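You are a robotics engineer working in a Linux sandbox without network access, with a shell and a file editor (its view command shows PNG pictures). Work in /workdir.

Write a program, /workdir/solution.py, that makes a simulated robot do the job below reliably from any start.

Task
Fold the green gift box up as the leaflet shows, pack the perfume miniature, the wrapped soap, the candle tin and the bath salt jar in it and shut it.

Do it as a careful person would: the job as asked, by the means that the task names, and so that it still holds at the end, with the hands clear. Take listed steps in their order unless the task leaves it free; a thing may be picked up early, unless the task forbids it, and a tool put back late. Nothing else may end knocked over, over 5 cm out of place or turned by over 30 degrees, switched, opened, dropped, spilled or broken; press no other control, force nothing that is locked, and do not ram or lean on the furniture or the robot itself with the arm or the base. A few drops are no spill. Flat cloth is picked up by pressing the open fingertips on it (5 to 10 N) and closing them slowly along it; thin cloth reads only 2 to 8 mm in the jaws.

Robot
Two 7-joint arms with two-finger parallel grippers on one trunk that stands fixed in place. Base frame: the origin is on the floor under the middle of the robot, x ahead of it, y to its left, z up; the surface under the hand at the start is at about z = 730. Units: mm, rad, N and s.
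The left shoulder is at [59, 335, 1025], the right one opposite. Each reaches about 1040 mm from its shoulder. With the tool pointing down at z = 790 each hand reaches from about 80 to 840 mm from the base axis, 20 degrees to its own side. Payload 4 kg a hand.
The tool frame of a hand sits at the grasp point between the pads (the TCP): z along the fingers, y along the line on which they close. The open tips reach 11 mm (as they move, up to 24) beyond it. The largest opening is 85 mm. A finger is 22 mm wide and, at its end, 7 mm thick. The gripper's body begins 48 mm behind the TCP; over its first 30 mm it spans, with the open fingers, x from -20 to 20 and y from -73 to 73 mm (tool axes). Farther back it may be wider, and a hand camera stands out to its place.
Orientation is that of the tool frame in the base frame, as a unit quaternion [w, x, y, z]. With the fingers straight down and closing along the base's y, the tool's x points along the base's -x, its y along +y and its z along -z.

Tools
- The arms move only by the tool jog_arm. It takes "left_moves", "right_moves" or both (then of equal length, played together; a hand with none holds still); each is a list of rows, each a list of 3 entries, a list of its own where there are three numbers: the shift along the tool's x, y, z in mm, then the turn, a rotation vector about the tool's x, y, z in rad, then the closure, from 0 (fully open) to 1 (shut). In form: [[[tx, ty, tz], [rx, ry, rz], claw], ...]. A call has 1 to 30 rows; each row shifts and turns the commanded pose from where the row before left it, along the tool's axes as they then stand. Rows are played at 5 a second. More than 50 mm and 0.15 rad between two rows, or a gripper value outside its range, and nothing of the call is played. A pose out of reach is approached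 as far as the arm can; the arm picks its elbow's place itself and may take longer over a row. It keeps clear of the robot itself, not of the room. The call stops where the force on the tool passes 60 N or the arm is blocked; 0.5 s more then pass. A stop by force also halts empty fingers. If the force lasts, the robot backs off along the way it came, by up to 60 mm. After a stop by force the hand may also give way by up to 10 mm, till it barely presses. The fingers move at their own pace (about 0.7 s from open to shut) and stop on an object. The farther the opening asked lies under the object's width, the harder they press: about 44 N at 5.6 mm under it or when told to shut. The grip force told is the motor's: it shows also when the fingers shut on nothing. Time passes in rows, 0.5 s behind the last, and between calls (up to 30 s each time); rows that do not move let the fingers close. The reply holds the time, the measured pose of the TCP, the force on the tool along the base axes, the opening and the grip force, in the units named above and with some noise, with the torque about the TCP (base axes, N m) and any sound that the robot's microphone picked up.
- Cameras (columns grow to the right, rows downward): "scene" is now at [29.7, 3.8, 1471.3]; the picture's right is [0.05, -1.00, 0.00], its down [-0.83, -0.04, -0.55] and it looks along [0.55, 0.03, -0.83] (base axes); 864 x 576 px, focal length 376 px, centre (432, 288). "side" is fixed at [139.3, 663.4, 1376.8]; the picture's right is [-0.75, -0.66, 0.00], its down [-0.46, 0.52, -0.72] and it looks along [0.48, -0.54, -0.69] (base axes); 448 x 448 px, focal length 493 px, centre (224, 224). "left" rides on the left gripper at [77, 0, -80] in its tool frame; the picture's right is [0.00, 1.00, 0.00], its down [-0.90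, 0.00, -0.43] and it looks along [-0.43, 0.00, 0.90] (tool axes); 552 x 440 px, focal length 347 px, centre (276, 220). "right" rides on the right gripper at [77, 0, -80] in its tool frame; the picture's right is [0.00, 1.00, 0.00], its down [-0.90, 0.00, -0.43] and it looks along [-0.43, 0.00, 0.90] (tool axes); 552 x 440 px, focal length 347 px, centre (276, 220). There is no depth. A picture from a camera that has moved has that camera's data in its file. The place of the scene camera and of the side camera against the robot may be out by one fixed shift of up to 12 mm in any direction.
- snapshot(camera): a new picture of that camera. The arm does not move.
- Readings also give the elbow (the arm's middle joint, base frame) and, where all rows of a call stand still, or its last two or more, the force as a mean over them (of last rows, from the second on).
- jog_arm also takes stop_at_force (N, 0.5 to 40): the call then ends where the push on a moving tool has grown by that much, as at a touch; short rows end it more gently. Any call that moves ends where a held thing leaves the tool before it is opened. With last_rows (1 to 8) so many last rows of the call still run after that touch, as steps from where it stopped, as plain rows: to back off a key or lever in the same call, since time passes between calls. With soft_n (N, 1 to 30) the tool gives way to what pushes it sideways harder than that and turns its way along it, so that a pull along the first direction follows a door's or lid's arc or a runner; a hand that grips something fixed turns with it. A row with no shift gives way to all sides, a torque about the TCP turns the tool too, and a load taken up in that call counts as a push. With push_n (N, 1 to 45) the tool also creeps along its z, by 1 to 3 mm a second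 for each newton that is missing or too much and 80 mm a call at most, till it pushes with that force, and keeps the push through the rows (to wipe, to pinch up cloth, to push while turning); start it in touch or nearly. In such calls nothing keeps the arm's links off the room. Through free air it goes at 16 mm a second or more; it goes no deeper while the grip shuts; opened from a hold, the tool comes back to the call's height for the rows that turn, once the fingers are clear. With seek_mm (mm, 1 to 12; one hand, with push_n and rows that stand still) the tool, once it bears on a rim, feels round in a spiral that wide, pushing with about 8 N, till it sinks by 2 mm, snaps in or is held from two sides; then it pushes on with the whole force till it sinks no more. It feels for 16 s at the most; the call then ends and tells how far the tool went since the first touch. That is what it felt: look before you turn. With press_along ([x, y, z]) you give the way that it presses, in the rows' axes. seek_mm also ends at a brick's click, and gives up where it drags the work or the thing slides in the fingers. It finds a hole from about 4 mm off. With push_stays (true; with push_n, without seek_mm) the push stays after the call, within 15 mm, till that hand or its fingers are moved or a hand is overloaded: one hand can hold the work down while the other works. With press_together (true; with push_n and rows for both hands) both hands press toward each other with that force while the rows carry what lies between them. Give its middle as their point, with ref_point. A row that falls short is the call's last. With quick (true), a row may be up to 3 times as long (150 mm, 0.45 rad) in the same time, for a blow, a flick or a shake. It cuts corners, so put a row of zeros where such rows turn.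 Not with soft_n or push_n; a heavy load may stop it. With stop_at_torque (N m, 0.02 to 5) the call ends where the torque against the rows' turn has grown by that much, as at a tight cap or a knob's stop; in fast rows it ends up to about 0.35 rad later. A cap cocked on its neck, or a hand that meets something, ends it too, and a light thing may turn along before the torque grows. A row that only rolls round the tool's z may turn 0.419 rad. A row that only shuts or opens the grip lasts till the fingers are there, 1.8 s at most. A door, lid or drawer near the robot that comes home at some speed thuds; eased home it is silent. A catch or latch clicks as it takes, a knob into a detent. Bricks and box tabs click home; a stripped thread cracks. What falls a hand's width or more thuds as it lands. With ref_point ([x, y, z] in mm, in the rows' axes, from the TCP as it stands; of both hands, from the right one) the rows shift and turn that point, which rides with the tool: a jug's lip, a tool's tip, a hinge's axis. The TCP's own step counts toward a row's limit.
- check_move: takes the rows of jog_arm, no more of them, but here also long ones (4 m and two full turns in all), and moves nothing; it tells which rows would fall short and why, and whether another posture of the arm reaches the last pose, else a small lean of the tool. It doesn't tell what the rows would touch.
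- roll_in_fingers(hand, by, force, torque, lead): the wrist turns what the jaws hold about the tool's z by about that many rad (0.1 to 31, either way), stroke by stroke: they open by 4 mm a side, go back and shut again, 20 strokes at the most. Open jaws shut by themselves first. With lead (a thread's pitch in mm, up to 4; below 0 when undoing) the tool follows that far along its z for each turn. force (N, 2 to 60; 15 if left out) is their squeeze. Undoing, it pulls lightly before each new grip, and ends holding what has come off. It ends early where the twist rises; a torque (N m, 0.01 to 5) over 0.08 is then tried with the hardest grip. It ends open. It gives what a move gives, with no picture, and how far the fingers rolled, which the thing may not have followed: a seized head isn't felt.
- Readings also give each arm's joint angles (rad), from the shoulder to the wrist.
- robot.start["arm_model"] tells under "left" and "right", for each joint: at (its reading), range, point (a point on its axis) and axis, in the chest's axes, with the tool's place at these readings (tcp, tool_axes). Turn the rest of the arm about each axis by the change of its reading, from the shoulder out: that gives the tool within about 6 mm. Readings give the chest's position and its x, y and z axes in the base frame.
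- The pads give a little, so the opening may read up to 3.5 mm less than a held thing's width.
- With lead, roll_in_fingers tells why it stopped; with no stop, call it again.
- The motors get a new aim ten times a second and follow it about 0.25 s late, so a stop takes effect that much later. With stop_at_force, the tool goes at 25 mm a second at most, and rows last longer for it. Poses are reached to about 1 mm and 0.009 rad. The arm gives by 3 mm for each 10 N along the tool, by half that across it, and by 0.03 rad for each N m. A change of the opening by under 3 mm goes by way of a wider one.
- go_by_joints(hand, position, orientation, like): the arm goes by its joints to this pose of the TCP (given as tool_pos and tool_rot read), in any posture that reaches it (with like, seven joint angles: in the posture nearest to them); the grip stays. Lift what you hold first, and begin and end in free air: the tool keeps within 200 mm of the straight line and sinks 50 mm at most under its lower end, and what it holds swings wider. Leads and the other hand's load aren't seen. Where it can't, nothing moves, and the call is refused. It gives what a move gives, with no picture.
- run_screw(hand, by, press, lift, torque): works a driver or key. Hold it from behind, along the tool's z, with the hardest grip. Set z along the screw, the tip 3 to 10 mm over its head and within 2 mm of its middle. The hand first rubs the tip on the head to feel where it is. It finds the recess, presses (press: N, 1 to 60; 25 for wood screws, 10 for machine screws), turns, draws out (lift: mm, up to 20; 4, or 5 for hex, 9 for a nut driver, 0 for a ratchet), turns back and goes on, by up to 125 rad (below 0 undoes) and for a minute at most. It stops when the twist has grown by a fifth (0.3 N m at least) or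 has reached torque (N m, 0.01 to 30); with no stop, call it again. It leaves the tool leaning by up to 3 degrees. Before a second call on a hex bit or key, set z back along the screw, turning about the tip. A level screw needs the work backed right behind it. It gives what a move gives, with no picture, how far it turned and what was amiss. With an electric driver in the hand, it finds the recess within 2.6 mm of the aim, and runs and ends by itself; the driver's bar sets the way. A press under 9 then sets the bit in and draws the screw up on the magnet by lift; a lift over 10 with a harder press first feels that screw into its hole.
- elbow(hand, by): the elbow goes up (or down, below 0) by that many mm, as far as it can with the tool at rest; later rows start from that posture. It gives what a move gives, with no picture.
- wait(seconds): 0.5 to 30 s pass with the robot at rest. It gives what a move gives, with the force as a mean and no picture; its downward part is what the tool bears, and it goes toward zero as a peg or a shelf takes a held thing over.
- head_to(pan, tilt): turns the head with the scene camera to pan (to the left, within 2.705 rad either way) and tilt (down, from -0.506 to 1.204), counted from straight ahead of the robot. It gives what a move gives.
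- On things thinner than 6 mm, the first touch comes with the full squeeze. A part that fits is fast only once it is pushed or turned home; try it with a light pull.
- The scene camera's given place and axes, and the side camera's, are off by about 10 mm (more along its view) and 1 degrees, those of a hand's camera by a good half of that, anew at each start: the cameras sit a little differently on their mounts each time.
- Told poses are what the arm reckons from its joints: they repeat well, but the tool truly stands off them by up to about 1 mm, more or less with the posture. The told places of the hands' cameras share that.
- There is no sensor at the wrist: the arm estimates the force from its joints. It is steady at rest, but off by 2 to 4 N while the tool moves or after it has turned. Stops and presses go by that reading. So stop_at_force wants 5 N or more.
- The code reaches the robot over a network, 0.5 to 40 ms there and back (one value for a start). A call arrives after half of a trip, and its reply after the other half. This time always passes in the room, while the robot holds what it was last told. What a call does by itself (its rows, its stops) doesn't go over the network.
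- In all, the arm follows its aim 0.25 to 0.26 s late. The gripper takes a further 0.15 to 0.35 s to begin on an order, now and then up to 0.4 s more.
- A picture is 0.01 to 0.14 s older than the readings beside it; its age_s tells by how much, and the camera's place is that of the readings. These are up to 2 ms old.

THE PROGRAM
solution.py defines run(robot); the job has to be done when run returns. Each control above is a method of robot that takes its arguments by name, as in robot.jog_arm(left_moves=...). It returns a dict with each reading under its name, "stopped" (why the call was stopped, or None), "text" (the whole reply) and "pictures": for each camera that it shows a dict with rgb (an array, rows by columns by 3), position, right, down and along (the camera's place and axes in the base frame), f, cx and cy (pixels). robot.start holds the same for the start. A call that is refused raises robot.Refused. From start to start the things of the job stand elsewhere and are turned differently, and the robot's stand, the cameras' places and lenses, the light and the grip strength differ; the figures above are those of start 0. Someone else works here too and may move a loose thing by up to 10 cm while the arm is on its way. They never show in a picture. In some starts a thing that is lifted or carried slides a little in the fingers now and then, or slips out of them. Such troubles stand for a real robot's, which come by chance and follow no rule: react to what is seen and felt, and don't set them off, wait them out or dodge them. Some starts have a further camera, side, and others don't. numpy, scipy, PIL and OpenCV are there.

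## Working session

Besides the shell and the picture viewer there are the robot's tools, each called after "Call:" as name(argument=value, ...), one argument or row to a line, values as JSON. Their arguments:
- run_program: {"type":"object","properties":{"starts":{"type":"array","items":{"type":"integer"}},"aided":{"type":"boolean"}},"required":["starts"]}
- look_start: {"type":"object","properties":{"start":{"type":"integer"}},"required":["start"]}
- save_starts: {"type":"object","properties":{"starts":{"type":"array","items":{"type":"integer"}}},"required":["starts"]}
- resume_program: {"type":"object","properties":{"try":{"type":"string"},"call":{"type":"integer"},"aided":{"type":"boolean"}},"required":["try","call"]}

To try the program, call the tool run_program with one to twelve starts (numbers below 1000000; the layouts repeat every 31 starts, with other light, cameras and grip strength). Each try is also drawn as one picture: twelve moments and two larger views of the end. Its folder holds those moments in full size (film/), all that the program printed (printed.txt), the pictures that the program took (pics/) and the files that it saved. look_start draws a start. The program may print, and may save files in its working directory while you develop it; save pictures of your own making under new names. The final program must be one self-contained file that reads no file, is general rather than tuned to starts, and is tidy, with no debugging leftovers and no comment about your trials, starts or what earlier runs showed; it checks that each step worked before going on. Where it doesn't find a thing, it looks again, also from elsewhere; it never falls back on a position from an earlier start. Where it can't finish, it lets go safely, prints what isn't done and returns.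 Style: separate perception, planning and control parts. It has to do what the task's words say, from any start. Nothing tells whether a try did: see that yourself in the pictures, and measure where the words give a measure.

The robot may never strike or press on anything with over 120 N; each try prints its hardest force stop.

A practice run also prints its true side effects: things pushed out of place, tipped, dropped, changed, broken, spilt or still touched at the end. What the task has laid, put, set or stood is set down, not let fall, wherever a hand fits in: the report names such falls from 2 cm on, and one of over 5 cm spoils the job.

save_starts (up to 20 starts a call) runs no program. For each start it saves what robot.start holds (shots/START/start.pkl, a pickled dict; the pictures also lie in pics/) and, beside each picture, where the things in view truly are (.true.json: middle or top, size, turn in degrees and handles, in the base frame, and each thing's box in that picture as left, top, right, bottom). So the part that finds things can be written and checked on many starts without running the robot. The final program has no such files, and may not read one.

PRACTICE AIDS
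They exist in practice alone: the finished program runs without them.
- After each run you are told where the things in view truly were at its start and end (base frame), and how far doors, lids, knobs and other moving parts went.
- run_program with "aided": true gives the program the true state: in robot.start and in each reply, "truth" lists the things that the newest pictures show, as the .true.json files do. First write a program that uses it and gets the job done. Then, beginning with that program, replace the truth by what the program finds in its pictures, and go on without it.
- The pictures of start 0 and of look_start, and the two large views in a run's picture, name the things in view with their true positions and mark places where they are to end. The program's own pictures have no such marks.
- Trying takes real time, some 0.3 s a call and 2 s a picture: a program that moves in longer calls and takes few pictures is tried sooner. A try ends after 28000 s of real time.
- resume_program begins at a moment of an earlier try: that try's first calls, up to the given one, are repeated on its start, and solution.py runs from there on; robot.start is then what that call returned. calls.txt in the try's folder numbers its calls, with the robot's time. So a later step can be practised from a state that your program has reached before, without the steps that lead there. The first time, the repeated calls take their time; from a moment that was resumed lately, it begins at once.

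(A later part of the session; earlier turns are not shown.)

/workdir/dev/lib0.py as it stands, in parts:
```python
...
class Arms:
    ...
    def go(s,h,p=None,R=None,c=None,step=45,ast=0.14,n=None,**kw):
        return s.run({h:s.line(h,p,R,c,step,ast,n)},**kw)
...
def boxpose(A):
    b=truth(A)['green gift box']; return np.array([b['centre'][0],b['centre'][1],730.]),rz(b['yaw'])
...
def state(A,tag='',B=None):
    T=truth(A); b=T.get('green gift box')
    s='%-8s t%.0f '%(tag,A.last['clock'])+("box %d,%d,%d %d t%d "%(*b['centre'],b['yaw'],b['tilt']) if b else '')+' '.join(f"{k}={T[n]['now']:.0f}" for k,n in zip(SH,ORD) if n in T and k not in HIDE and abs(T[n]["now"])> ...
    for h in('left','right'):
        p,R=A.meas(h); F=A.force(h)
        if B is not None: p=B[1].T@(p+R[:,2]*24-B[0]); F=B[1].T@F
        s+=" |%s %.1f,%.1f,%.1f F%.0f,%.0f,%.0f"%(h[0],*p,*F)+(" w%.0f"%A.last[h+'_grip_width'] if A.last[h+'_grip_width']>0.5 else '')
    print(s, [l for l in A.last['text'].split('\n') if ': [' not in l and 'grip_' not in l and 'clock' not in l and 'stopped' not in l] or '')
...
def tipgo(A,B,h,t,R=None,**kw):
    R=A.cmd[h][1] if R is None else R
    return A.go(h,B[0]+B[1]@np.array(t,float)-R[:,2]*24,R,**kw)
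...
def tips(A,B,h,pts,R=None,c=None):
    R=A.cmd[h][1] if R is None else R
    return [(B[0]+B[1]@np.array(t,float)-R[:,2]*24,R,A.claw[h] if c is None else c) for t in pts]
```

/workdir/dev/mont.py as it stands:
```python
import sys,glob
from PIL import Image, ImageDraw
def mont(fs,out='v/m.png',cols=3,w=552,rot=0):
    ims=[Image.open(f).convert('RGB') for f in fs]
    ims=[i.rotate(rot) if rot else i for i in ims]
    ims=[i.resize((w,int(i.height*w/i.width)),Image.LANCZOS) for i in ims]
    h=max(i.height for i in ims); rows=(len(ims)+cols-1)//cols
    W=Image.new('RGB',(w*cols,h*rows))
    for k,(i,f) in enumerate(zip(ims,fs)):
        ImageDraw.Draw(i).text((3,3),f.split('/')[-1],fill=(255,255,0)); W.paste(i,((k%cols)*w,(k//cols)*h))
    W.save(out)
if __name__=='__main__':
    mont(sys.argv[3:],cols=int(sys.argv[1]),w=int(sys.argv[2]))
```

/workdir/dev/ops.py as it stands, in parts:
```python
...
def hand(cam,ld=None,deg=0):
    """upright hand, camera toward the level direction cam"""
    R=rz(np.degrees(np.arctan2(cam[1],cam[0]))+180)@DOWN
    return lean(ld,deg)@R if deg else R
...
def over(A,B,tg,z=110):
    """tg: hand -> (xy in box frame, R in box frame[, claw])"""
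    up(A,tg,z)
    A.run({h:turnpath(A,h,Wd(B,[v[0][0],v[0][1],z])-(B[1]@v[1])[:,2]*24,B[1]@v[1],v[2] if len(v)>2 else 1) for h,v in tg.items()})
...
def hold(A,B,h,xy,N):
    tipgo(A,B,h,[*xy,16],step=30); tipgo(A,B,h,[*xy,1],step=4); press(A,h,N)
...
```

View /workdir/v/m.png

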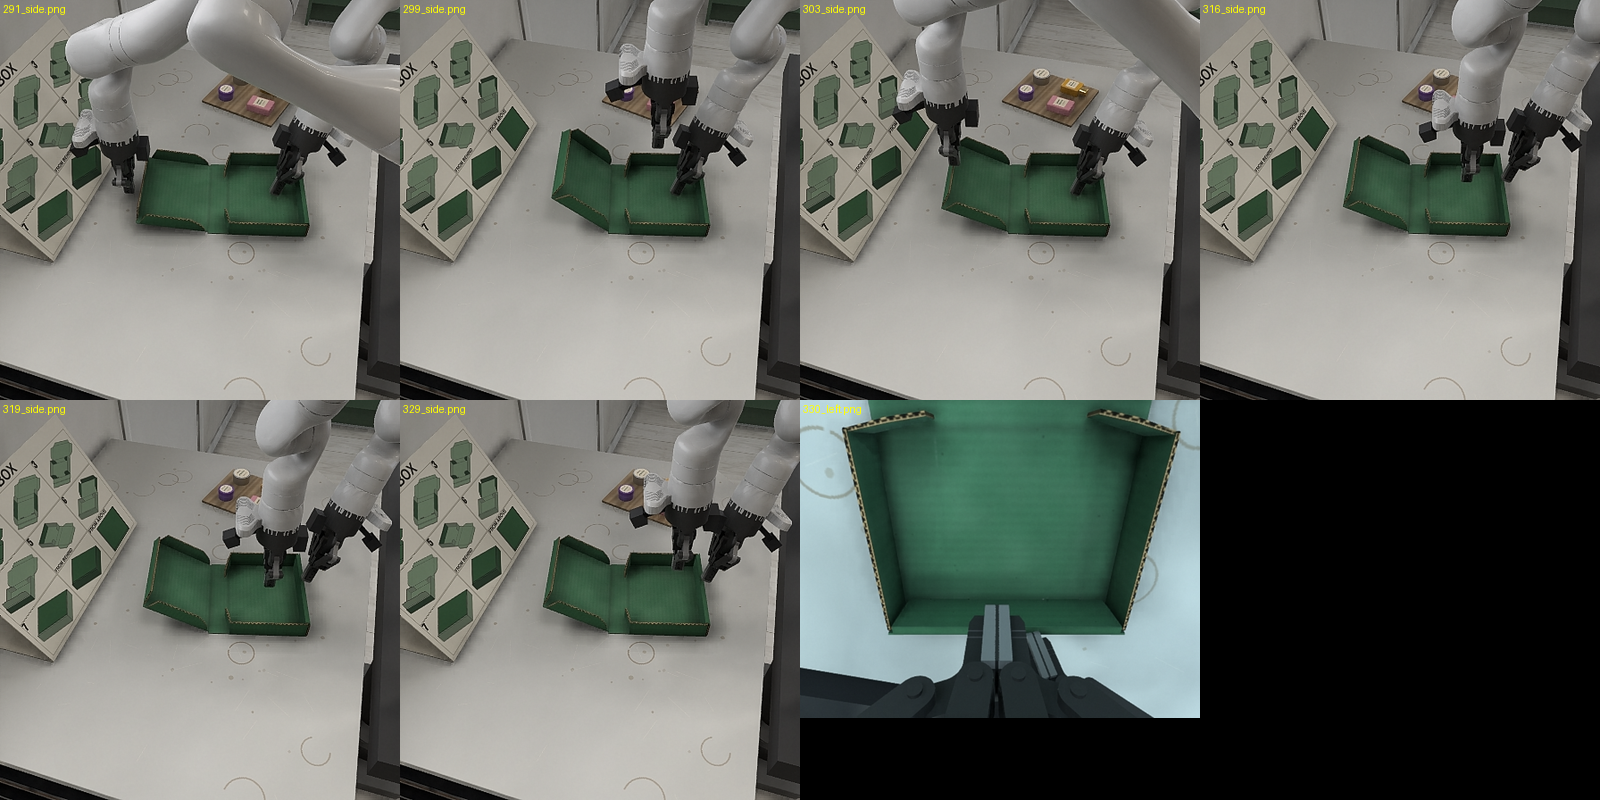

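```bash
cd /workdir; ls; ls dev; cat dev/lib0.py; cat dev/ops.py
```

```text
dev
pics
runs
shots
solution.py
start0
v
e1.py
e10.py
e11.py
e12.py
e13.py
e14.py
e15.py
e2.py
e3.py
e4.py
e5.py
e6.py
e7.py
e8.py
e9.py
kin.py
lib0.py
log.sh
mont.py
ops.py
rect.py
show.sh
import numpy as np, time, json
from scipy.spatial.transform import Rotation as Rot
np.set_printoptions(suppress=True,precision=1,linewidth=200)
def quat2R(q): return Rot.from_quat([q[1],q[2],q[3],q[0]]).as_matrix()
def rx(d): return Rot.from_euler('x',d,degrees=True).as_matrix()
def ry(d): return Rot.from_euler('y',d,degrees=True).as_matrix()
def rz(d): return Rot.from_euler('z',d,degrees=True).as_matrix()
DOWN=np.diag([-1.,1,-1])
class Arms:
    def __init__(s,robot):
        s.r=robot; s.last=robot.start; s.cmd={}; s.claw={}
        for h in('left','right'):
            s.sync(h); s.claw[h]=float(np.clip(1-robot.start[h+'_grip_width']/85.,0,1))
    def meas(s,h): return np.array(s.last[h+'_tool_pos'],float),quat2R(s.last[h+'_tool_rot'])
    def sync(s,h): s.cmd[h]=s.meas(h)
    def force(s,h): return np.array(s.last[h+'_force'])
    def run(s,paths,**kw):
        """paths: hand -> list of (p,R,claw) one a row"""
        n=max(len(v) for v in paths.values())
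        for i in range(0,n,30):
            a={}
            for h,P in paths.items():
                P=P+[P[-1]]*(n-len(P)); p,R=s.cmd[h]; rows=[]
                for q,Q,c in P[i:i+30]:
                    rows.append([(R.T@(q-p)).tolist(),Rot.from_matrix(R.T@Q).as_rotvec().tolist(),float(c)]); p,R=q,Q
                a[h+'_moves']=rows; s.cmd[h]=(p,R); s.claw[h]=c
            s.last=s.r.jog_arm(**a,**kw)
            if s.last['stopped']:
                print('STOPPED',s.last['stopped'][:90])
                for h in paths: s.sync(h)
                return False
            bad=False
            for h in paths:
                p,R=s.meas(h); e=np.linalg.norm(p-s.cmd[h][0]); ea=Rot.from_matrix(R.T@s.cmd[h][1]).magnitude()
                if e>40 or 'out of reach' in s.last['text']:
                    bad=True; print('SHORT',h,e,ea,[l for l in s.last['text'].split('\n') if ': [' not in l and 'grip_' not in l]); s.sync(h)
            if bad: raise Short()
        return True
    def line(s,h,p=None,R=None,c=None,step=45,ast=0.14,n=None,frm=None):
        p0,R0,c0=frm if frm is not None else (*s.cmd[h],s.claw[h])
        p=p0 if p is None else np.array(p,float); R=R0 if R is None else R; c=c0 if c is None else c
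        rv=Rot.from_matrix(R0.T@R).as_rotvec()
        n=n or max(1,int(np.ceil(max(np.linalg.norm(p-p0)/step,np.linalg.norm(rv)/ast))))
        return [(p0+(p-p0)*k/n,R0@Rot.from_rotvec(rv*k/n).as_matrix(),c) for k in range(1,n+1)]
    def go(s,h,p=None,R=None,c=None,step=45,ast=0.14,n=None,**kw):
        return s.run({h:s.line(h,p,R,c,step,ast,n)},**kw)
def truth(A): return {t['name'].replace('green gift box ',''):t for t in A.last['truth']}
def boxpose(A):
    b=truth(A)['green gift box']; return np.array([b['centre'][0],b['centre'][1],730.]),rz(b['yaw'])
ORD=['left side','right side','left front ear','right front ear','left back ear','right back ear','front wall','wall top','inner wall','back wall','lid','left lid wing','right lid wing','lid flap']
SH=["Ls","Rs","Lfe","Rfe","Lbe","Rbe","FW","WT","IW","BW","Lid","Lw","Rw","Fl"]; HIDE=set()
def state(A,tag='',B=None):
    T=truth(A); b=T.get('green gift box')
    s='%-8s t%.0f '%(tag,A.last['clock'])+("box %d,%d,%d %d t%d "%(*b['centre'],b['yaw'],b['tilt']) if b else '')+' '.join(f"{k}={T[n]['now']:.0f}" for k,n in zip(SH,ORD) if n in T and k not in HIDE and abs(T[n]["now"])>0.5)
    for h in('left','right'):
        p,R=A.meas(h); F=A.force(h)
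        if B is not None: p=B[1].T@(p+R[:,2]*24-B[0]); F=B[1].T@F
        s+=" |%s %.1f,%.1f,%.1f F%.0f,%.0f,%.0f"%(h[0],*p,*F)+(" w%.0f"%A.last[h+'_grip_width'] if A.last[h+'_grip_width']>0.5 else '')
    print(s, [l for l in A.last['text'].split('\n') if ': [' not in l and 'grip_' not in l and 'clock' not in l and 'stopped' not in l] or '')
def tool(zdir,ydir):
    z=np.array(zdir,float); z/=np.linalg.norm(z); y=np.array(ydir,float); y-=z*(y@z); y/=np.linalg.norm(y); return np.c_[np.cross(y,z),y,z]
import builtins
_log=open('log.txt','w')
def print(*a,**k): builtins.print(*a,file=_log,flush=True,**k)

def yawed(A,h,p,psi,c=None,psi0=None):
    """path to a vertical pose, turning the way that the wrist allows"""
    p0,R0=A.cmd[h]; a0=np.degrees(np.arctan2(-R0[1,0],-R0[0,0])); a0=(a0-360 if a0>40 else a0) if h=='right' else (a0+360 if a0<-40 else a0)
    n=max(1,int(abs(psi-a0)/60)+1); out=[]; f=(p0,R0,A.claw[h])
    for k in range(1,n+1):
        seg=A.line(h,p0+(np.array(p)-p0)*k/n,rz(a0+(psi-a0)*k/n)@DOWN,c,frm=f); out+=seg; f=seg[-1]
    return out
def R2q(R):
    q=Rot.from_matrix(R).as_quat(); return [q[3],q[0],q[1],q[2]]
def posture(A,h,p,R):
    """go by joints to a pose, elbow up, wrist roll within its range"""
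    sg=1 if h=='left' else -1
    j1=-sg*np.arctan2(p[1]-sg*330,p[0]-60); psi=np.arctan2(-R[1,0],-R[0,0])
    j7=(np.pi-sg*psi-j1+np.pi)%(2*np.pi)-np.pi
    like=[j1+0.0,0.5,-0.0,1.5,0.0,1.1,float(np.clip(j7,-2.9,2.9))]
    A.last=A.r.go_by_joints(hand=h,position=list(map(float,p)),orientation=R2q(R),like=like); A.sync(h)
    print('posture',h,np.round(like,2).tolist(),A.last[h+'_joint angles'],A.last['stopped'],A.last['clock'])
class Short(Exception): pass

def tipgo(A,B,h,t,R=None,**kw):
    R=A.cmd[h][1] if R is None else R
    return A.go(h,B[0]+B[1]@np.array(t,float)-R[:,2]*24,R,**kw)
def press(A,h,N,it=3):
    for _ in range(it):
        F=A.force(h); e=F-[0,0,N]
        if np.linalg.norm(e)<2.5: break
        A.go(h,A.cmd[h][0]+0.5*e,step=4)
def tips(A,B,h,pts,R=None,c=None):
    R=A.cmd[h][1] if R is None else R
    return [(B[0]+B[1]@np.array(t,float)-R[:,2]*24,R,A.claw[h] if c is None else c) for t in pts]
Z=np.array([0,0,1.]); GIVE=0.6
def lean(d,deg):
    """rotation that leans an upright hand's top toward the level direction d"""
    d=np.array([d[0],d[1],0.]); return Rot.from_rotvec(np.cross(Z,d/np.linalg.norm(d))*np.radians(deg)).as_matrix()
def hand(cam,ld=None,deg=0):
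    """upright hand, camera toward the level direction cam"""
    R=rz(np.degrees(np.arctan2(cam[1],cam[0]))+180)@DOWN
    return lean(ld,deg)@R if deg else R
def psi_of(h,R):
    a=Rot.from_matrix(R@DOWN.T).as_quat(); a=np.degrees(2*np.arctan2(a[2],a[3]))
    return (a+15)%360-15 if h=='left' else (a-15)%360-345
def turnpath(A,h,p,R,c=None):
    p0,R0=A.cmd[h]; a0,a1=psi_of(h,R0),psi_of(h,R)
    t0=Rot.from_matrix(R0@(rz(a0)@DOWN).T).as_rotvec(); t1=Rot.from_matrix(R@(rz(a1)@DOWN).T).as_rotvec()
    n=int(max(np.linalg.norm(p-p0)/45,(abs(np.radians(a1-a0))+np.linalg.norm(t1-t0))/0.135))+1
    return [(p0+(p-p0)*s,Rot.from_rotvec(t0+(t1-t0)*s).as_matrix()@rz(a0+(a1-a0)*s)@DOWN,A.claw[h] if c is None else c) for s in np.arange(1,n+1)/n]
def Wd(B,t): return B[0]+B[1]@np.array(t,float)
def up(A,hs,z=110):
    P={}
    for h in hs:
        p,R=A.cmd[h]; t=(p+R[:,2]*24)[2]-730
        if t<z-1: P[h]=A.line(h,p+Z*(z-t),step=25)
    if P: A.run(P)
def over(A,B,tg,z=110):
    """tg: hand -> (xy in box frame, R in box frame[, claw])"""
    up(A,tg,z)
    A.run({h:turnpath(A,h,Wd(B,[v[0][0],v[0][1],z])-(B[1]@v[1])[:,2]*24,B[1]@v[1],v[2] if len(v)>2 else 1) for h,v in tg.items()})
def tip(A,B,h):
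    p,R=A.meas(h); return B[1].T@(p+R[:,2]*24-B[0])
def hold(A,B,h,xy,N):
    tipgo(A,B,h,[*xy,16],step=30); tipgo(A,B,h,[*xy,1],step=4); press(A,h,N)
def ev(out,d):
    a=np.radians(d); return out*np.cos(a)+Z*np.sin(a), -out*np.sin(a)+Z*np.cos(a)
def raise_flap(A,B,h,H,out,L,N=16,T=7,top=65):
    H=np.array([*H,0.]); out=np.array([*out,0.]); o=out*10.6
    tipgo(A,B,h,H+o+out*(L+8)+Z*8,step=30); tipgo(A,B,h,H+o+out*(L+8)-Z*0.5,step=3)
    tipgo(A,B,h,H+o+out*(L-GIVE*N)-Z*0.5,step=4); state(A,'in',B)
    pts=[]
    for d in np.linspace(0,top,17)[1:]:
        e,t=ev(out,d); pts.append(H+o+e*(L-GIVE*N*np.interp(d,[0,25,65],[1,.88,.56]))+t*GIVE*T*np.interp(d,[0,14,25,40],[0,.57,.86,1]))
    A.run({h:tips(A,B,h,pts)}); state(A,'arc',B)
    tipgo(A,B,h,H+o+out*(L+5)+Z*(L*0.8),step=10); state(A,'off',B)
def overfold(A,B,h,H,out,L,target,T=7,r=None):
    H=np.array([*H,1.5]); out=np.array([*out,0.]); o=out*10.6; r=r or L*0.72
    def P(d,T=T):
        e,t=ev(out,d); return H+o+e*r-t*1.5+t*GIVE*T
    tipgo(A,B,h,H+o+out*(L+5)+Z*5,step=12)
    # edge against the finger's face, then the finger's corner against the wall
    pts=[H+o+out*(L*np.cos(np.radians(d))-GIVE*T)+Z*(5+(r-5)*(d-25)/65) for d in np.linspace(25,90,9)]
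    pts+=[P(d) for d in np.arange(98,target-3,8)]+[P(target-3)]
    A.run({h:tips(A,B,h,pts)})
    for _ in range(5):
        c=tip(A,boxpose(A),h)-H-o; u,z=c@out,c[2]; a=np.degrees(np.arctan2(z,u)+np.arcsin(1.5/np.hypot(u,z))); state(A,'ov %.0f'%a,B)
        if a>target-1.5: break
        A.go(h,A.cmd[h][0]+B[1]@ev(out,a)[1]*min(6,np.radians(target-a)*r*1.5+0.5),step=3)
    A.run({h:tips(A,B,h,[P(d,0) for d in np.arange(target-10,70,-15)]+[H+o+out*22+Z*r])}); state(A,'rest',B)
def fold_ear(A,B,h,sx,sy,target=150,r=27,z=8):
    H=np.array([96.5*sx,73.3*sy,z]); R=B[1].T@A.cmd[h][1]
    def P(d,F=2):
        a=np.radians(d); e=np.array([-sx*np.sin(a),sy*np.cos(a),0]); n=np.array([sx*np.cos(a),sy*np.sin(a),0])
        C=np.array([R[:,0]*a*i+R[:,1]*b*j for a,b in((11,6.5),(7.5,12.5)) for i in(1,-1) for j in(1,-1)])
        return H+e*r+n*(1.5+(C@n).max()-GIVE*F)+Z*np.interp(d,[20,110],[0,6])
    tipgo(A,B,h,H+[sx*45,-sy*8,0],step=25)
    A.run({h:tips(A,B,h,[P(d) for d in np.linspace(-65,target,19)])}); state(A,'ear',B)
    A.run({h:tips(A,B,h,[P(d,0) for d in np.linspace(target-15,50,6)])}); state(A,'rest',B)
def crease(A,B,h,H,out,r,target=150,T=20,secs=4):
    H=np.array([*H,1.5]); out=np.array([*out,0.]); o=out*10.6
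    def P(d,T):
        e,t=ev(out,d); return H+o+e*r-t*1.5+t*GIVE*T
    A.run({h:tips(A,B,h,[P(d,np.interp(d,[80,135,target],[4,7,T])) for d in np.linspace(80,target,8)])})
    A.last=A.r.wait(seconds=secs); state(A,'held',B)
    A.run({h:tips(A,B,h,[P(d,0) for d in np.linspace(target-10,70,5)]+[H+o+out*20+Z*r])}); state(A,'rest',B)
def lift_chain(A,B,h,x=0,N=9,T=3):
    H=np.array([x,-76.5,0]); out=np.array([0,-1.,0]); o=out*10.6; L=81.5
    tipgo(A,B,h,H+o+out*(L+8)+Z*8,step=30); tipgo(A,B,h,H+o+out*(L+8)-Z*0.5,step=3)
    tipgo(A,B,h,H+o+out*(L-GIVE*N)-Z*0.5,step=4); state(A,'in',B)
    pts=[]
    for d in np.linspace(0,60,19)[1:]:
        e,t=ev(out,d); pts.append(H+o+e*(L-GIVE*N)+t*GIVE*T*np.interp(d,[0,14,25,40],[0,.57,.86,1]))
    A.run({h:tips(A,B,h,pts)}); state(A,'arc',B)
def resync(A,h,dz=45):
    A.go(h,A.cmd[h][0]+Z*dz,step=15); A.last=A.r.wait(seconds=0.5); A.sync(h)
def cmdtip(A,B,h):
    p,R=A.cmd[h]; return B[1].T@(p+R[:,2]*24-B[0])
def raise2(A,B,h,H,out,L,N=16,top=62,lead=7):
    H=np.array([*H,0.]); out=np.array([*out,0.]); o=out*10.6; F=lambda:B[1].T@A.force(h)
    tipgo(A,B,h,H+o+out*(L+8)+Z*8,step=30); tipgo(A,B,h,H+o+out*(L+8)-Z*2,step=4)
    z0=tip(A,B,h)[2]; H[2]=z0; state(A,'table',B)
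    tipgo(A,B,h,H+o+out*(L+6)+Z*1,n=1); F0=F(); d=0.6*N
    for _ in range(4):
        tipgo(A,B,h,H+o+out*(L-d)+Z*0.5,step=4); f=(F()-F0)@out; state(A,'in %.0f'%f,B)
        if f>N-2: break
        d+=min(8,0.75*(N-f))
    Lm=(tip(A,B,h)-H-o)@out; give=Lm-(L-d); print('L',Lm,'give',give)
    pts=[]
    for a in np.linspace(0,top,15)[1:]:
        e,t=ev(out,a); pts.append(H+o+Z*0.5+e*(L-give*np.interp(a,[0,25,65],[1,.88,.5]))+out*(Lm-L)+t*lead*np.interp(a,[0,14,25],[0,.7,1]))
    A.run({h:tips(A,B,h,pts)}); state(A,'arc',B)
    tipgo(A,B,h,H+o+out*(L+5)+Z*(L*0.8),step=10); state(A,'off',B)
def fold(A,w,H,out,L,N,secs,target=150):
    raise2(A,boxpose(A),w,H,out,L,N); B=boxpose(A); T=6
    H3=np.array([*H,1.5]); o3=np.array([*out,0.]); r=L*0.7
    tipgo(A,B,w,H3+o3*(L+15.6)+Z*5,step=12)
    A.run({w:tips(A,B,w,[H3+o3*(10.6+L*np.cos(np.radians(d))-GIVE*T)+Z*(5+(r-5)*(d-25)/65) for d in np.linspace(25,80,8)])}); state(A,'80',B)
    crease(A,B,w,H,out,r,target=target,T=14,secs=secs)
```

```bash
cd /workdir; cat dev/e15.py; echo ------; cat dev/e13.py; echo -----; cat dev/log.sh dev/show.sh
```

```text
def lidpt(a,th,d):
    """point on the lid's outer face, d from its hinge"""
    a,b=np.radians(a),np.radians(a+th)
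    return np.array([0,76.5+38*np.cos(a)+d*np.cos(b)+1.5*np.sin(b),1.5+38*np.sin(a)+d*np.sin(b)-1.5*np.cos(b)])
def follow(A,B,h,K,x=0,n=4,snap=()):
    K=np.array(K,float); o=np.array([x,10.6,0])
    for k in range(1,len(K)):
        pts=[]
        for s in np.arange(1,n+1)/n:
            a,th,d,dz=K[k-1]+s*(K[k]-K[k-1]); pts.append(lidpt(a,th,d)+o+Z*dz)
        A.run({h:tips(A,B,h,pts)}); state(A,'%d/%d'%tuple(K[k][:2]),B)
        if k in snap: A.r.snapshot(camera='side')
def run(robot):
    HIDE.update(['Ls','Rs','Lfe','Rfe','FW','IW','Lbe','Rbe'])
    A=Arms(robot); A.claw={'left':1,'right':1}
    robot.snapshot(camera='side'); A.last=robot.wait(seconds=0.5); B=boxpose(A); h='left'
    over(A,B,{'right':((10,-20),hand([0,-1],[0.6,-0.8],25))})
    hold(A,B,'right',(10,-20),25); state(A,'hold',B)
    B=boxpose(A)
    tipgo(A,B,h,[0,285,8],step=25); tipgo(A,B,h,[0,285,-1],step=4)
    tipgo(A,B,h,[0,259.2+10.6-7,-1],step=4); state(A,'in',B); robot.snapshot(camera='side')
    follow(A,B,h,[(0,0,138,0),(7,8,139,0),(14,22,141,0),(25,36,143,0),(40,38,144,0)])
    tipgo(A,B,h,[0,270,90],step=15); tipgo(A,B,h,[0,285,10],step=20); state(A,'off',B); robot.snapshot(camera='side')
    follow(A,B,h,[(5,8,150,-25),(15,18,144,-35),(35,28,144,-35),(55,30,144,-35),(65,28,110,0),(80,25,116,0),(94,25,122,0)])
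    A.last=robot.wait(seconds=4); state(A,'held',B); robot.snapshot(camera='side')
    follow(A,B,h,[(94,25,122,0),(65,20,118,0),(40,5,150,-35)]); robot.snapshot(camera='side')
    over(A,B,{'right':((20,-82),hand([0,-1],[0.6,-0.8],25))},z=70)
    tipgo(A,B,'right',[20,-82,55],step=20); tipgo(A,B,'right',[20,-82,36],step=4); press(A,'right',15); state(A,'hold',B)
    B=boxpose(A)
    follow(A,B,h,[(40,5,150,-55),(60,20,144,-60),(72,22,80,0),(88,30,84,0),(88,50,90,0),(86,70,94,0),(80,85,94,0),(78,93,94,0),(82,92,96,0),(90,90,98,0),(92,90,100,-2)],x=-10,snap=(6,8))
    A.go(h,A.cmd[h][0]-Z*6,step=3); state(A,'press',B)
    A.last=robot.wait(seconds=8); state(A,'held',B)
    A.go(h,A.cmd[h][0]+Z*70,step=6); state(A,'off',B)
    for _ in range(3): A.last=robot.wait(seconds=3); state(A,'wait',B)
    robot.snapshot(camera='side'); robot.snapshot(camera='left')
------
def run(robot):
    HIDE.update(['Ls','Rs','Lfe','Rfe','Lbe','Rbe','FW','WT','IW'])
    A=Arms(robot); A.claw={'left':1,'right':1}
    A.last=robot.wait(seconds=0.5); B=boxpose(A); h='right'
    A.go(h,A.cmd[h][0]+B[1]@np.array([0,8,0])); resync(A,h)
    tipgo(A,B,h,[0,-73,50],step=20); tipgo(A,B,h,[0,-73,28],step=4); state(A,'top',B)
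    resync(A,'left'); B=boxpose(A)
    over(A,B,{'right':((140,196),hand([1,0])),'left':((-5,196),hand([-1,0],[-1,0],28))})
    hold(A,B,'left',(-5,196),38); fold(A,'right',(92,196),(1,0),29.5,16,2)
    B=boxpose(A)
    over(A,B,{'left':((-140,196),hand([-1,0])),'right':((5,196),hand([1,0],[1,-0.4],28))})
    hold(A,B,'right',(5,196),38); fold(A,'left',(-92,196),(-1,0),29.5,16,2)
    B=boxpose(A)
    over(A,B,{'left':((0,305),hand([0,1])),'right':((0,165),hand([0,-1],[0.3,-1],28))})
    hold(A,B,'right',(0,165),40); fold(A,'left',(0,257.7),(0,1),30,18,2)
    up(A,['left','right']); B=boxpose(A)
    over(A,B,{'left':((0,285),hand([0,1])),'right':((0,-83),hand([1,0],[1,-0.6],25))})
    state(A,'end',B)
    robot.snapshot(camera='side'); robot.snapshot(camera='left')
-----
#!/bin/bash
d=$(ls -d /workdir/runs/* | sort -V | tail -1); echo $d; cat $d/log.txt | cut -c1-${1:-260}; tail -1 $d/calls.txt
#!/bin/bash
cd /workdir; date; dev/log.sh; d=$(ls -d runs/* | sort -V | tail -1)
python3 dev/mont.py ${1:-4} ${2:-400} $(ls $d/pics/*.png | tail -n ${3:-6})
```

```bash
cd /workdir; ls runs/027_start22 runs/027_start22/pics runs/029_start22/pics v | head -100; cat runs/029_start22/log.txt | cut -c1-200; cat runs/030_start22/log.txt | cut -c1-200
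```

```text
runs/027_start22:
calls.txt
film
film.png
log.txt
pics
printed.txt
solution.py

runs/027_start22/pics:
190_right.json
190_right.png
268_side.json
268_side.png
269_left.json
269_left.png

runs/029_start22/pics:
271_left.json
271_left.png
272_side.json
272_side.png
290_side.json
290_side.png
301_side.json
301_side.png
305_side.json
305_side.png
315_side.json
315_side.png
316_left.json
316_left.png

v:
a.png
m.png
scenes.png
hold     t389 box 402,170,732 -76 t0 Lw=90 Rw=91 Fl=90 |l -1.1,284.4,111.2 F-2,3,1 |r 19.6,-81.8,38.6 F1,-2,21 
in       t393 box 401,170,731 -76 t0 Lid=1 Lw=90 Rw=91 Fl=90 |l -10.6,269.5,3.2 F-3,11,0 |r 19.4,-82.0,38.5 F1,-0,20 
lift     t394 box 401,170,731 -76 t0 BW=7 Lid=8 Lw=90 Rw=91 Fl=90 |l -11.8,263.5,43.4 F-5,8,3 |r 19.4,-81.9,38.5 F1,-1,20 
lift     t396 box 401,170,733 -76 t1 Lid=16 Lw=90 Rw=91 Fl=90 |l -10.8,243.5,92.8 F-4,5,1 |r 19.4,-82.2,38.5 F1,-2,19 
lift     t397 box 401,170,733 -76 t1 Lid=37 Lw=90 Rw=91 Fl=90 |l -9.7,206.7,132.0 F-1,4,1 |r 19.3,-82.4,38.4 F1,-3,20 
lift     t398 box 401,170,735 -76 t3 Lid=55 Lw=90 Rw=91 Fl=90 |l -9.3,161.7,159.4 F-3,3,1 |r 19.4,-83.4,38.3 F3,-4,19 
off      t401 box 401,171,731 -76 t0 Lid=22 Lw=90 Rw=91 Fl=90 |l -9.1,285.7,40.5 F-2,2,2 |r 19.1,-81.9,38.8 F1,-2,20 
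arc      t404 box 401,171,731 -76 t0 BW=6 Lid=30 Lw=90 Rw=91 Fl=90 |l -9.5,241.7,73.3 F-1,2,1 |r 19.0,-81.9,38.8 F0,-2,18 
arc      t405 box 401,171,733 -76 t1 BW=12 Lid=48 Lw=90 Rw=91 Fl=90 |l -9.6,192.5,125.6 F-1,3,-1 |r 19.0,-82.5,38.5 F0,-3,20 
arc      t407 box 401,171,736 -76 t4 BW=16 Lid=73 Lw=90 Rw=91 Fl=90 |l -9.7,116.6,153.7 F-2,2,1 |r 19.2,-84.0,38.3 F1,-3,19 
65/36    t408 box 401,171,731 -76 t0 BW=15 Lid=93 Lw=90 Rw=91 Fl=90 |l -8.8,88.0,131.2 F-1,2,3 |r 18.9,-82.2,38.6 F0,-2,18 
80/38    t409 box 401,171,732 -76 t0 BW=24 Lid=101 Lw=101 Rw=102 Fl=90 |l -9.5,58.3,111.6 F-2,3,3 |r 18.9,-82.3,38.5 F1,-2,19 
90/48    t410 box 401,171,732 -76 t1 BW=23 Lid=117 Lw=101 Rw=102 Fl=90 |l -9.2,31.1,93.6 F-3,3,3 |r 18.9,-82.7,38.5 F0,-2,18 
90/62    t411 box 401,171,732 -76 t0 BW=22 Lid=128 Lw=100 Rw=102 Fl=90 |l -8.6,14.1,81.2 F-1,1,1 |r 18.9,-82.4,38.5 F0,-1,18 
84/76    t412 box 401,171,731 -76 t0 BW=24 Lid=130 Lw=99 Rw=102 Fl=90 |l -9.5,9.4,72.4 F-3,2,3 |r 18.9,-82.3,38.5 F1,-2,18 
78/86    t414 box 401,171,731 -76 t0 BW=27 Lid=130 Lw=100 Rw=102 Fl=90 |l -8.6,11.1,66.8 F-5,2,6 |r 18.9,-82.3,38.5 F0,-2,18 
76/94    t415 box 401,171,731 -76 t0 BW=30 Lid=130 Lw=103 Rw=102 Fl=90 |l -8.6,10.0,60.9 F-3,0,13 |r 18.9,-82.3,38.5 F0,-2,18 
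82/92    t416 box 401,171,731 -76 t0 BW=32 Lid=130 Lw=107 Rw=104 Fl=90 |l -8.4,8.0,58.3 F-6,6,18 |r 18.9,-82.3,38.5 F0,-2,18 
90/90    t417 box 401,171,731 -76 t0 BW=34 Lid=130 Lw=110 Rw=107 Fl=90 |l -8.4,5.9,55.5 F-8,11,31 |r 19.0,-82.4,38.4 F1,-1,18 
93/90    t418 box 401,171,731 -76 t0 BW=39 Lid=130 Lw=125 Rw=125 Fl=90 |l -8.6,1.2,48.0 F-7,15,25 |r 18.9,-82.5,38.4 F1,-1,18 
press    t419 box 401,171,731 -76 t0 BW=41 Lid=130 Lw=126 Rw=126 Fl=90 |l -8.4,-0.2,45.6 F-10,11,38 |r 19.0,-82.7,38.5 F1,-2,18 
held     t428 box 401,171,731 -76 t0 BW=51 Lid=128 Lw=120 Rw=120 Fl=101 |l -8.0,-7.3,33.5 F-3,4,14 |r 19.0,-84.0,39.5 F2,-4,21 
off      t431 box 401,171,731 -76 t0 BW=50 Lid=128 Lw=110 Rw=110 Fl=107 |l -9.0,-9.0,98.2 F-2,1,-1 |r 18.9,-84.2,39.5 F1,-5,20 
wait     t434 box 401,171,731 -76 t0 Lid=116 Lw=100 Rw=102 Fl=90 |l -9.1,-9.2,98.2 F-2,0,0 |r 19.0,-82.6,38.9 F0,-1,18 
wait     t438 box 401,171,731 -76 t0 Lid=116 Lw=100 Rw=102 Fl=90 |l -9.1,-9.2,98.1 F-2,1,0 |r 19.0,-82.4,38.9 F0,-1,18 
wait     t441 box 401,171,731 -76 t0 Lid=116 Lw=100 Rw=102 Fl=90 |l -9.1,-9.2,98.1 F-3,2,0 |r 19.0,-82.4,39.0 F0,-1,18 
hold     t388 box 402,170,731 -76 t0 WT=88 Fl=90 |l -1.1,284.4,111.2 F-2,2,0 |r 10.2,-19.5,6.6 F0,-2,24 
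in       t392 box 402,170,731 -76 t0 WT=88 Lw=90 Rw=91 Fl=92 |l -0.1,270.0,1.4 F0,13,2 |r 10.0,-19.8,6.6 F-0,-1,24 
7/8      t393 box 402,170,731 -76 t0 WT=88 Lid=9 Lw=90 Rw=91 Fl=93 |l -0.2,263.9,42.2 F-2,9,1 |r 10.0,-20.0,6.6 F-1,-1,24 
14/22    t395 box 402,170,731 -76 t0 WT=88 BW=15 Lid=21 Lw=90 Fl=93 |l -0.4,241.2,93.3 F-4,5,2 |r 10.0,-20.0,6.6 F-1,-0,24 
25/36    t396 box 402,170,731 -76 t0 WT=88 Lid=8 Fl=90 |l 0.2,192.1,142.0 F-3,1,1 |r 10.0,-20.0,6.6 F-1,-1,23 
40/38    t397 box 402,170,731 -76 t0 WT=88 Lid=8 Fl=90 |l 0.7,147.8,167.1 F-2,3,2 |r 10.0,-20.0,6.6 F-1,-1,23 
off      t401 box 402,170,731 -76 t0 WT=88 Lid=8 Lw=90 Fl=90 |l 0.8,284.6,11.1 F-3,2,2 |r 9.9,-19.9,6.6 F0,-2,23 
15/18    t403 box 401,170,731 -76 t0 WT=88 Lid=24 Lw=90 Fl=90 |l 0.0,255.9,62.4 F-2,16,7 |r 10.0,-20.2,6.7 F-1,-1,23 
35/28    t404 box 401,170,731 -76 t0 WT=88 Lid=61 Lw=90 Fl=90 |l -0.8,193.1,127.8 F-5,11,16 |r 9.8,-20.6,6.5 F-0,-3,23 
55/30    t405 box 401,170,731 -76 t0 WT=88 Lid=90 Lw=90 Fl=90 |l -0.8,123.9,145.6 F-3,3,6 |r 9.8,-20.6,6.5 F-0,-3,23 
65/28    t407 box 401,170,731 -76 t0 WT=88 BW=5 Lid=94 Rw=91 Fl=90 |l 1.0,98.8,147.2 F-4,3,1 |r 9.8,-20.7,6.5 F-0,-3,24 
80/25    t408 box 401,170,731 -76 t0 WT=88 BW=1 Lid=43 Fl=90 |l 1.1,64.8,151.9 F-2,0,1 |r 9.8,-20.6,6.5 F-0,-2,23 
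94/25    t409 box 401,170,731 -76 t0 WT=88 BW=1 Lid=43 Fl=90 |l 0.7,25.8,147.1 F-2,2,1 |r 9.8,-20.5,6.5 F1,-2,24 
held     t414 box 401,171,731 -76 t0 WT=88 BW=1 Lid=43 Fl=90 |l 0.7,26.1,147.2 F-2,2,2 |r 9.7,-20.5,6.5 F2,-2,24 
65/20    t415 box 401,171,731 -76 t0 WT=88 BW=1 Lid=43 Rw=91 Fl=90 |l -0.1,114.7,154.2 F-2,2,0 |r 9.8,-20.4,6.5 F2,-3,25 
40/5     t417 box 401,171,731 -76 t0 WT=88 Lid=28 Lw=90 Rw=91 Fl=90 |l 0.4,223.1,96.9 F-2,1,1 |r 9.8,-20.4,6.5 F1,-2,24 
hold     t423 box 401,169,731 -76 t0 WT=88 Lid=28 Lw=90 Rw=91 Fl=90 |l 0.2,222.7,96.9 F-3,1,2 |r 20.0,-82.0,39.3 F0,-2,14 
60/20    t425 box 401,169,732 -76 t0 WT=88 Lid=31 Lw=90 Rw=91 Fl=90 |l -9.6,132.7,117.1 F-2,2,1 |r 19.2,-80.7,39.3 F1,-1,14 
72/22    t426 box 401,169,732 -76 t0 WT=88 Lid=31 Lw=90 Fl=90 |l -9.2,94.4,118.3 F-3,2,2 |r 19.2,-80.7,39.3 F1,-1,14 
88/30    t427 box 401,169,732 -76 t0 WT=88 Lid=31 Lw=90 |l -9.0,49.9,115.2 F-1,2,1 |r 19.2,-80.7,39.3 F0,-1,14 
88/50    t429 box 401,170,732 -76 t0 WT=88 Lid=31 Lw=90 |l -9.2,21.8,101.5 F-3,2,0 |r 19.2,-80.7,39.3 F2,-2,14 
86/70    t430 box 401,170,732 -76 t0 WT=88 Lid=31 Lw=90 |l -8.8,3.3,79.5 F-2,2,0 |r 19.2,-80.7,39.3 F1,-2,13 
80/85    t431 box 401,170,732 -76 t0 WT=88 Lid=31 Lw=90 |l -8.7,3.2,65.3 F-2,0,0 |r 19.2,-80.7,39.3 F1,-3,14 
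78/93    t433 box 401,170,732 -76 t0 WT=88 Lid=31 Lw=90 |l -9.4,2.0,55.1 F-1,1,-0 |r 19.1,-80.7,39.3 F1,-2,13 
82/92    t434 box 401,170,732 -76 t0 WT=88 Lid=31 Lw=90 |l -8.8,-3.8,51.2 F-1,1,1 |r 19.1,-80.7,39.3 F1,-2,12 
90/90    t435 box 401,170,732 -76 t0 WT=88 Lid=31 Lw=90 |l -9.1,-11.3,41.1 F-2,2,1 |r 19.1,-80.7,39.3 F-0,-2,13 
92/90    t437 box 401,170,732 -76 t0 WT=88 Lid=31 Lw=90 |l -8.7,-14.8,35.5 F-3,3,2 |r 19.1,-80.7,39.3 F-0,-2,13 
press    t438 box 401,170,732 -76 t0 WT=88 Lid=31 Lw=90 |l -8.8,-14.1,30.0 F-3,2,1 |r 19.1,-80.7,39.3 F0,-1,13 
held     t446 box 401,170,732 -76 t0 WT=88 Lid=31 Lw=90 |l -8.9,-14.2,30.0 F-2,2,1 |r 19.0,-80.7,39.3 F0,-1,13 
off      t449 box 401,170,732 -76 t0 WT=88 Lid=31 Lw=90 |l -9.1,-14.5,100.2 F-2,2,-1 |r 19.0,-80.7,39.3 F-1,-0,13 
wait     t453 box 401,170,732 -76 t0 WT=88 Lid=31 Lw=90 |l -9.2,-14.7,99.8 F-1,3,0 |r 18.9,-80.7,39.3 F-0,-0,13 
wait     t456 box 401,170,732 -76 t0 WT=88 Lid=31 Lw=90 |l -9.2,-14.7,99.8 F-1,3,1 |r 19.0,-80.6,39.3 F-1,-0,13 
wait     t460 box 401,170,732 -76 t0 WT=88 Lid=31 Lw=90 |l -9.2,-14.7,99.8 F-1,2,0 |r 19.0,-80.6,39.2 F-1,-0,14 
```

View /workdir/start0/pics/000_scene.png

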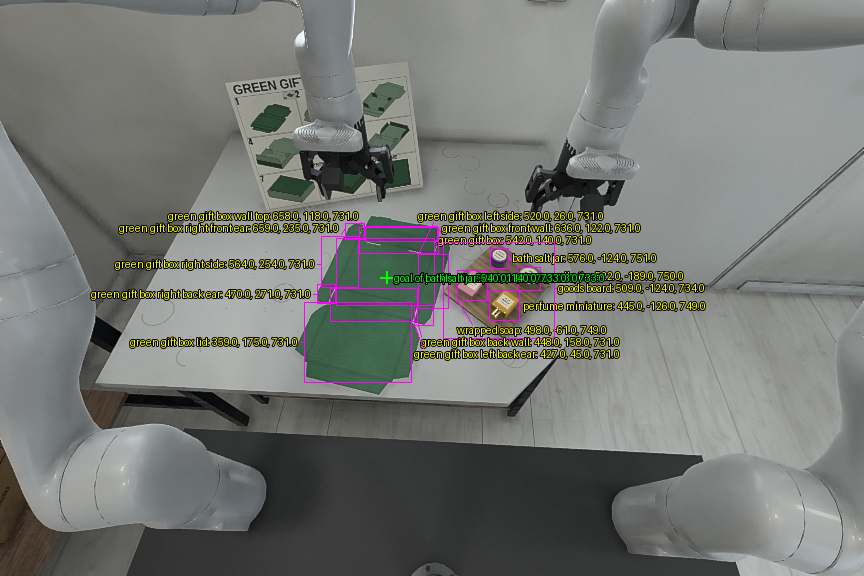

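```bash
cd /workdir; cat > dev/e16.py <<'E'
def lidpt(a,th,d):
    """point on the lid's outer face, d from its hinge"""
    a,b=np.radians(a),np.radians(a+th)
    return np.array([0,76.5+38*np.cos(a)+d*np.cos(b)+1.5*np.sin(b),1.5+38*np.sin(a)+d*np.sin(b)-1.5*np.cos(b)])
def follow(A,B,h,K,x=0,n=4,snap=()):
    K=np.array(K,float); o=np.array([x,10.6,0])
    for k in range(1,len(K)):
        pts=[]
        for s in np.arange(1,n+1)/n:
            a,th,d,dz=K[k-1]+s*(K[k]-K[k-1]); pts.append(lidpt(a,th,d)+o+Z*dz)
        A.run({h:tips(A,B,h,pts)}); state(A,'%d/%d'%tuple(K[k][:2]),B)
        if k in snap: A.r.snapshot(camera='side')
def run(robot):
    HIDE.update(['Ls','Rs','Lfe','Rfe','FW','IW','WT'])
    A=Arms(robot); A.claw={'left':1,'right':1}
    robot.snapshot(camera='side'); A.last=robot.wait(seconds=0.5); B=boxpose(A); h='left'
    over(A,B,{'right':((10,-30),hand([0,-1],[0.4,-0.9],27))})
    hold(A,B,'right',(10,-30),28); state(A,'hold',B)
    B=boxpose(A)
    tipgo(A,B,h,[0,285,8],step=25); tipgo(A,B,h,[0,285,-1],step=4)
    tipgo(A,B,h,[0,259.2+10.6-7,-1],step=4); state(A,'in',B)
    follow(A,B,h,[(0,0,138,0),(4,12,138,0),(6,30,139,0),(6,50,140,0)])
    tipgo(A,B,h,[0,270,100],step=15); tipgo(A,B,h,[0,285,24],step=25); state(A,'off',B); robot.snapshot(camera='side')
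    follow(A,B,h,[(0,20,155,-28),(0,21,143,-26),(14,31,143,-23),(30,34,143,-19),(45,35,143,-16),(55,35,129,0),(70,35,131,0),(84,38,133,0)],snap=(4,7))
    A.last=robot.wait(seconds=1); state(A,'held',B)
    R=A.cmd['right'][1]
    A.go('right',A.cmd['right'][0]-R[:,2]*80,step=20); state(A,'hoff',B)
    tipgo(A,B,'right',[10,-105,55]); tipgo(A,B,'right',[10,-93,15],step=10); state(A,'stop',B)
    robot.snapshot(camera='side')
    follow(A,B,h,[(84,38,133,0),(82,55,133,0),(80,72,133,0),(79,85,133,0),(80,91,133,0),(85,91,133,0),(91,89,134,-2)],snap=(2,3,4))
    A.go(h,A.cmd[h][0]-Z*6,step=3); state(A,'press',B)
    A.last=robot.wait(seconds=3); state(A,'held',B)
    A.go(h,A.cmd[h][0]+Z*70,step=6); state(A,'off',B)
    for _ in range(3): A.last=robot.wait(seconds=3); state(A,'wait',B)
    robot.snapshot(camera='side'); robot.snapshot(camera='left')
E
cat dev/lib0.py dev/ops.py dev/e16.py > solution.py
```

```text
(no output)
```

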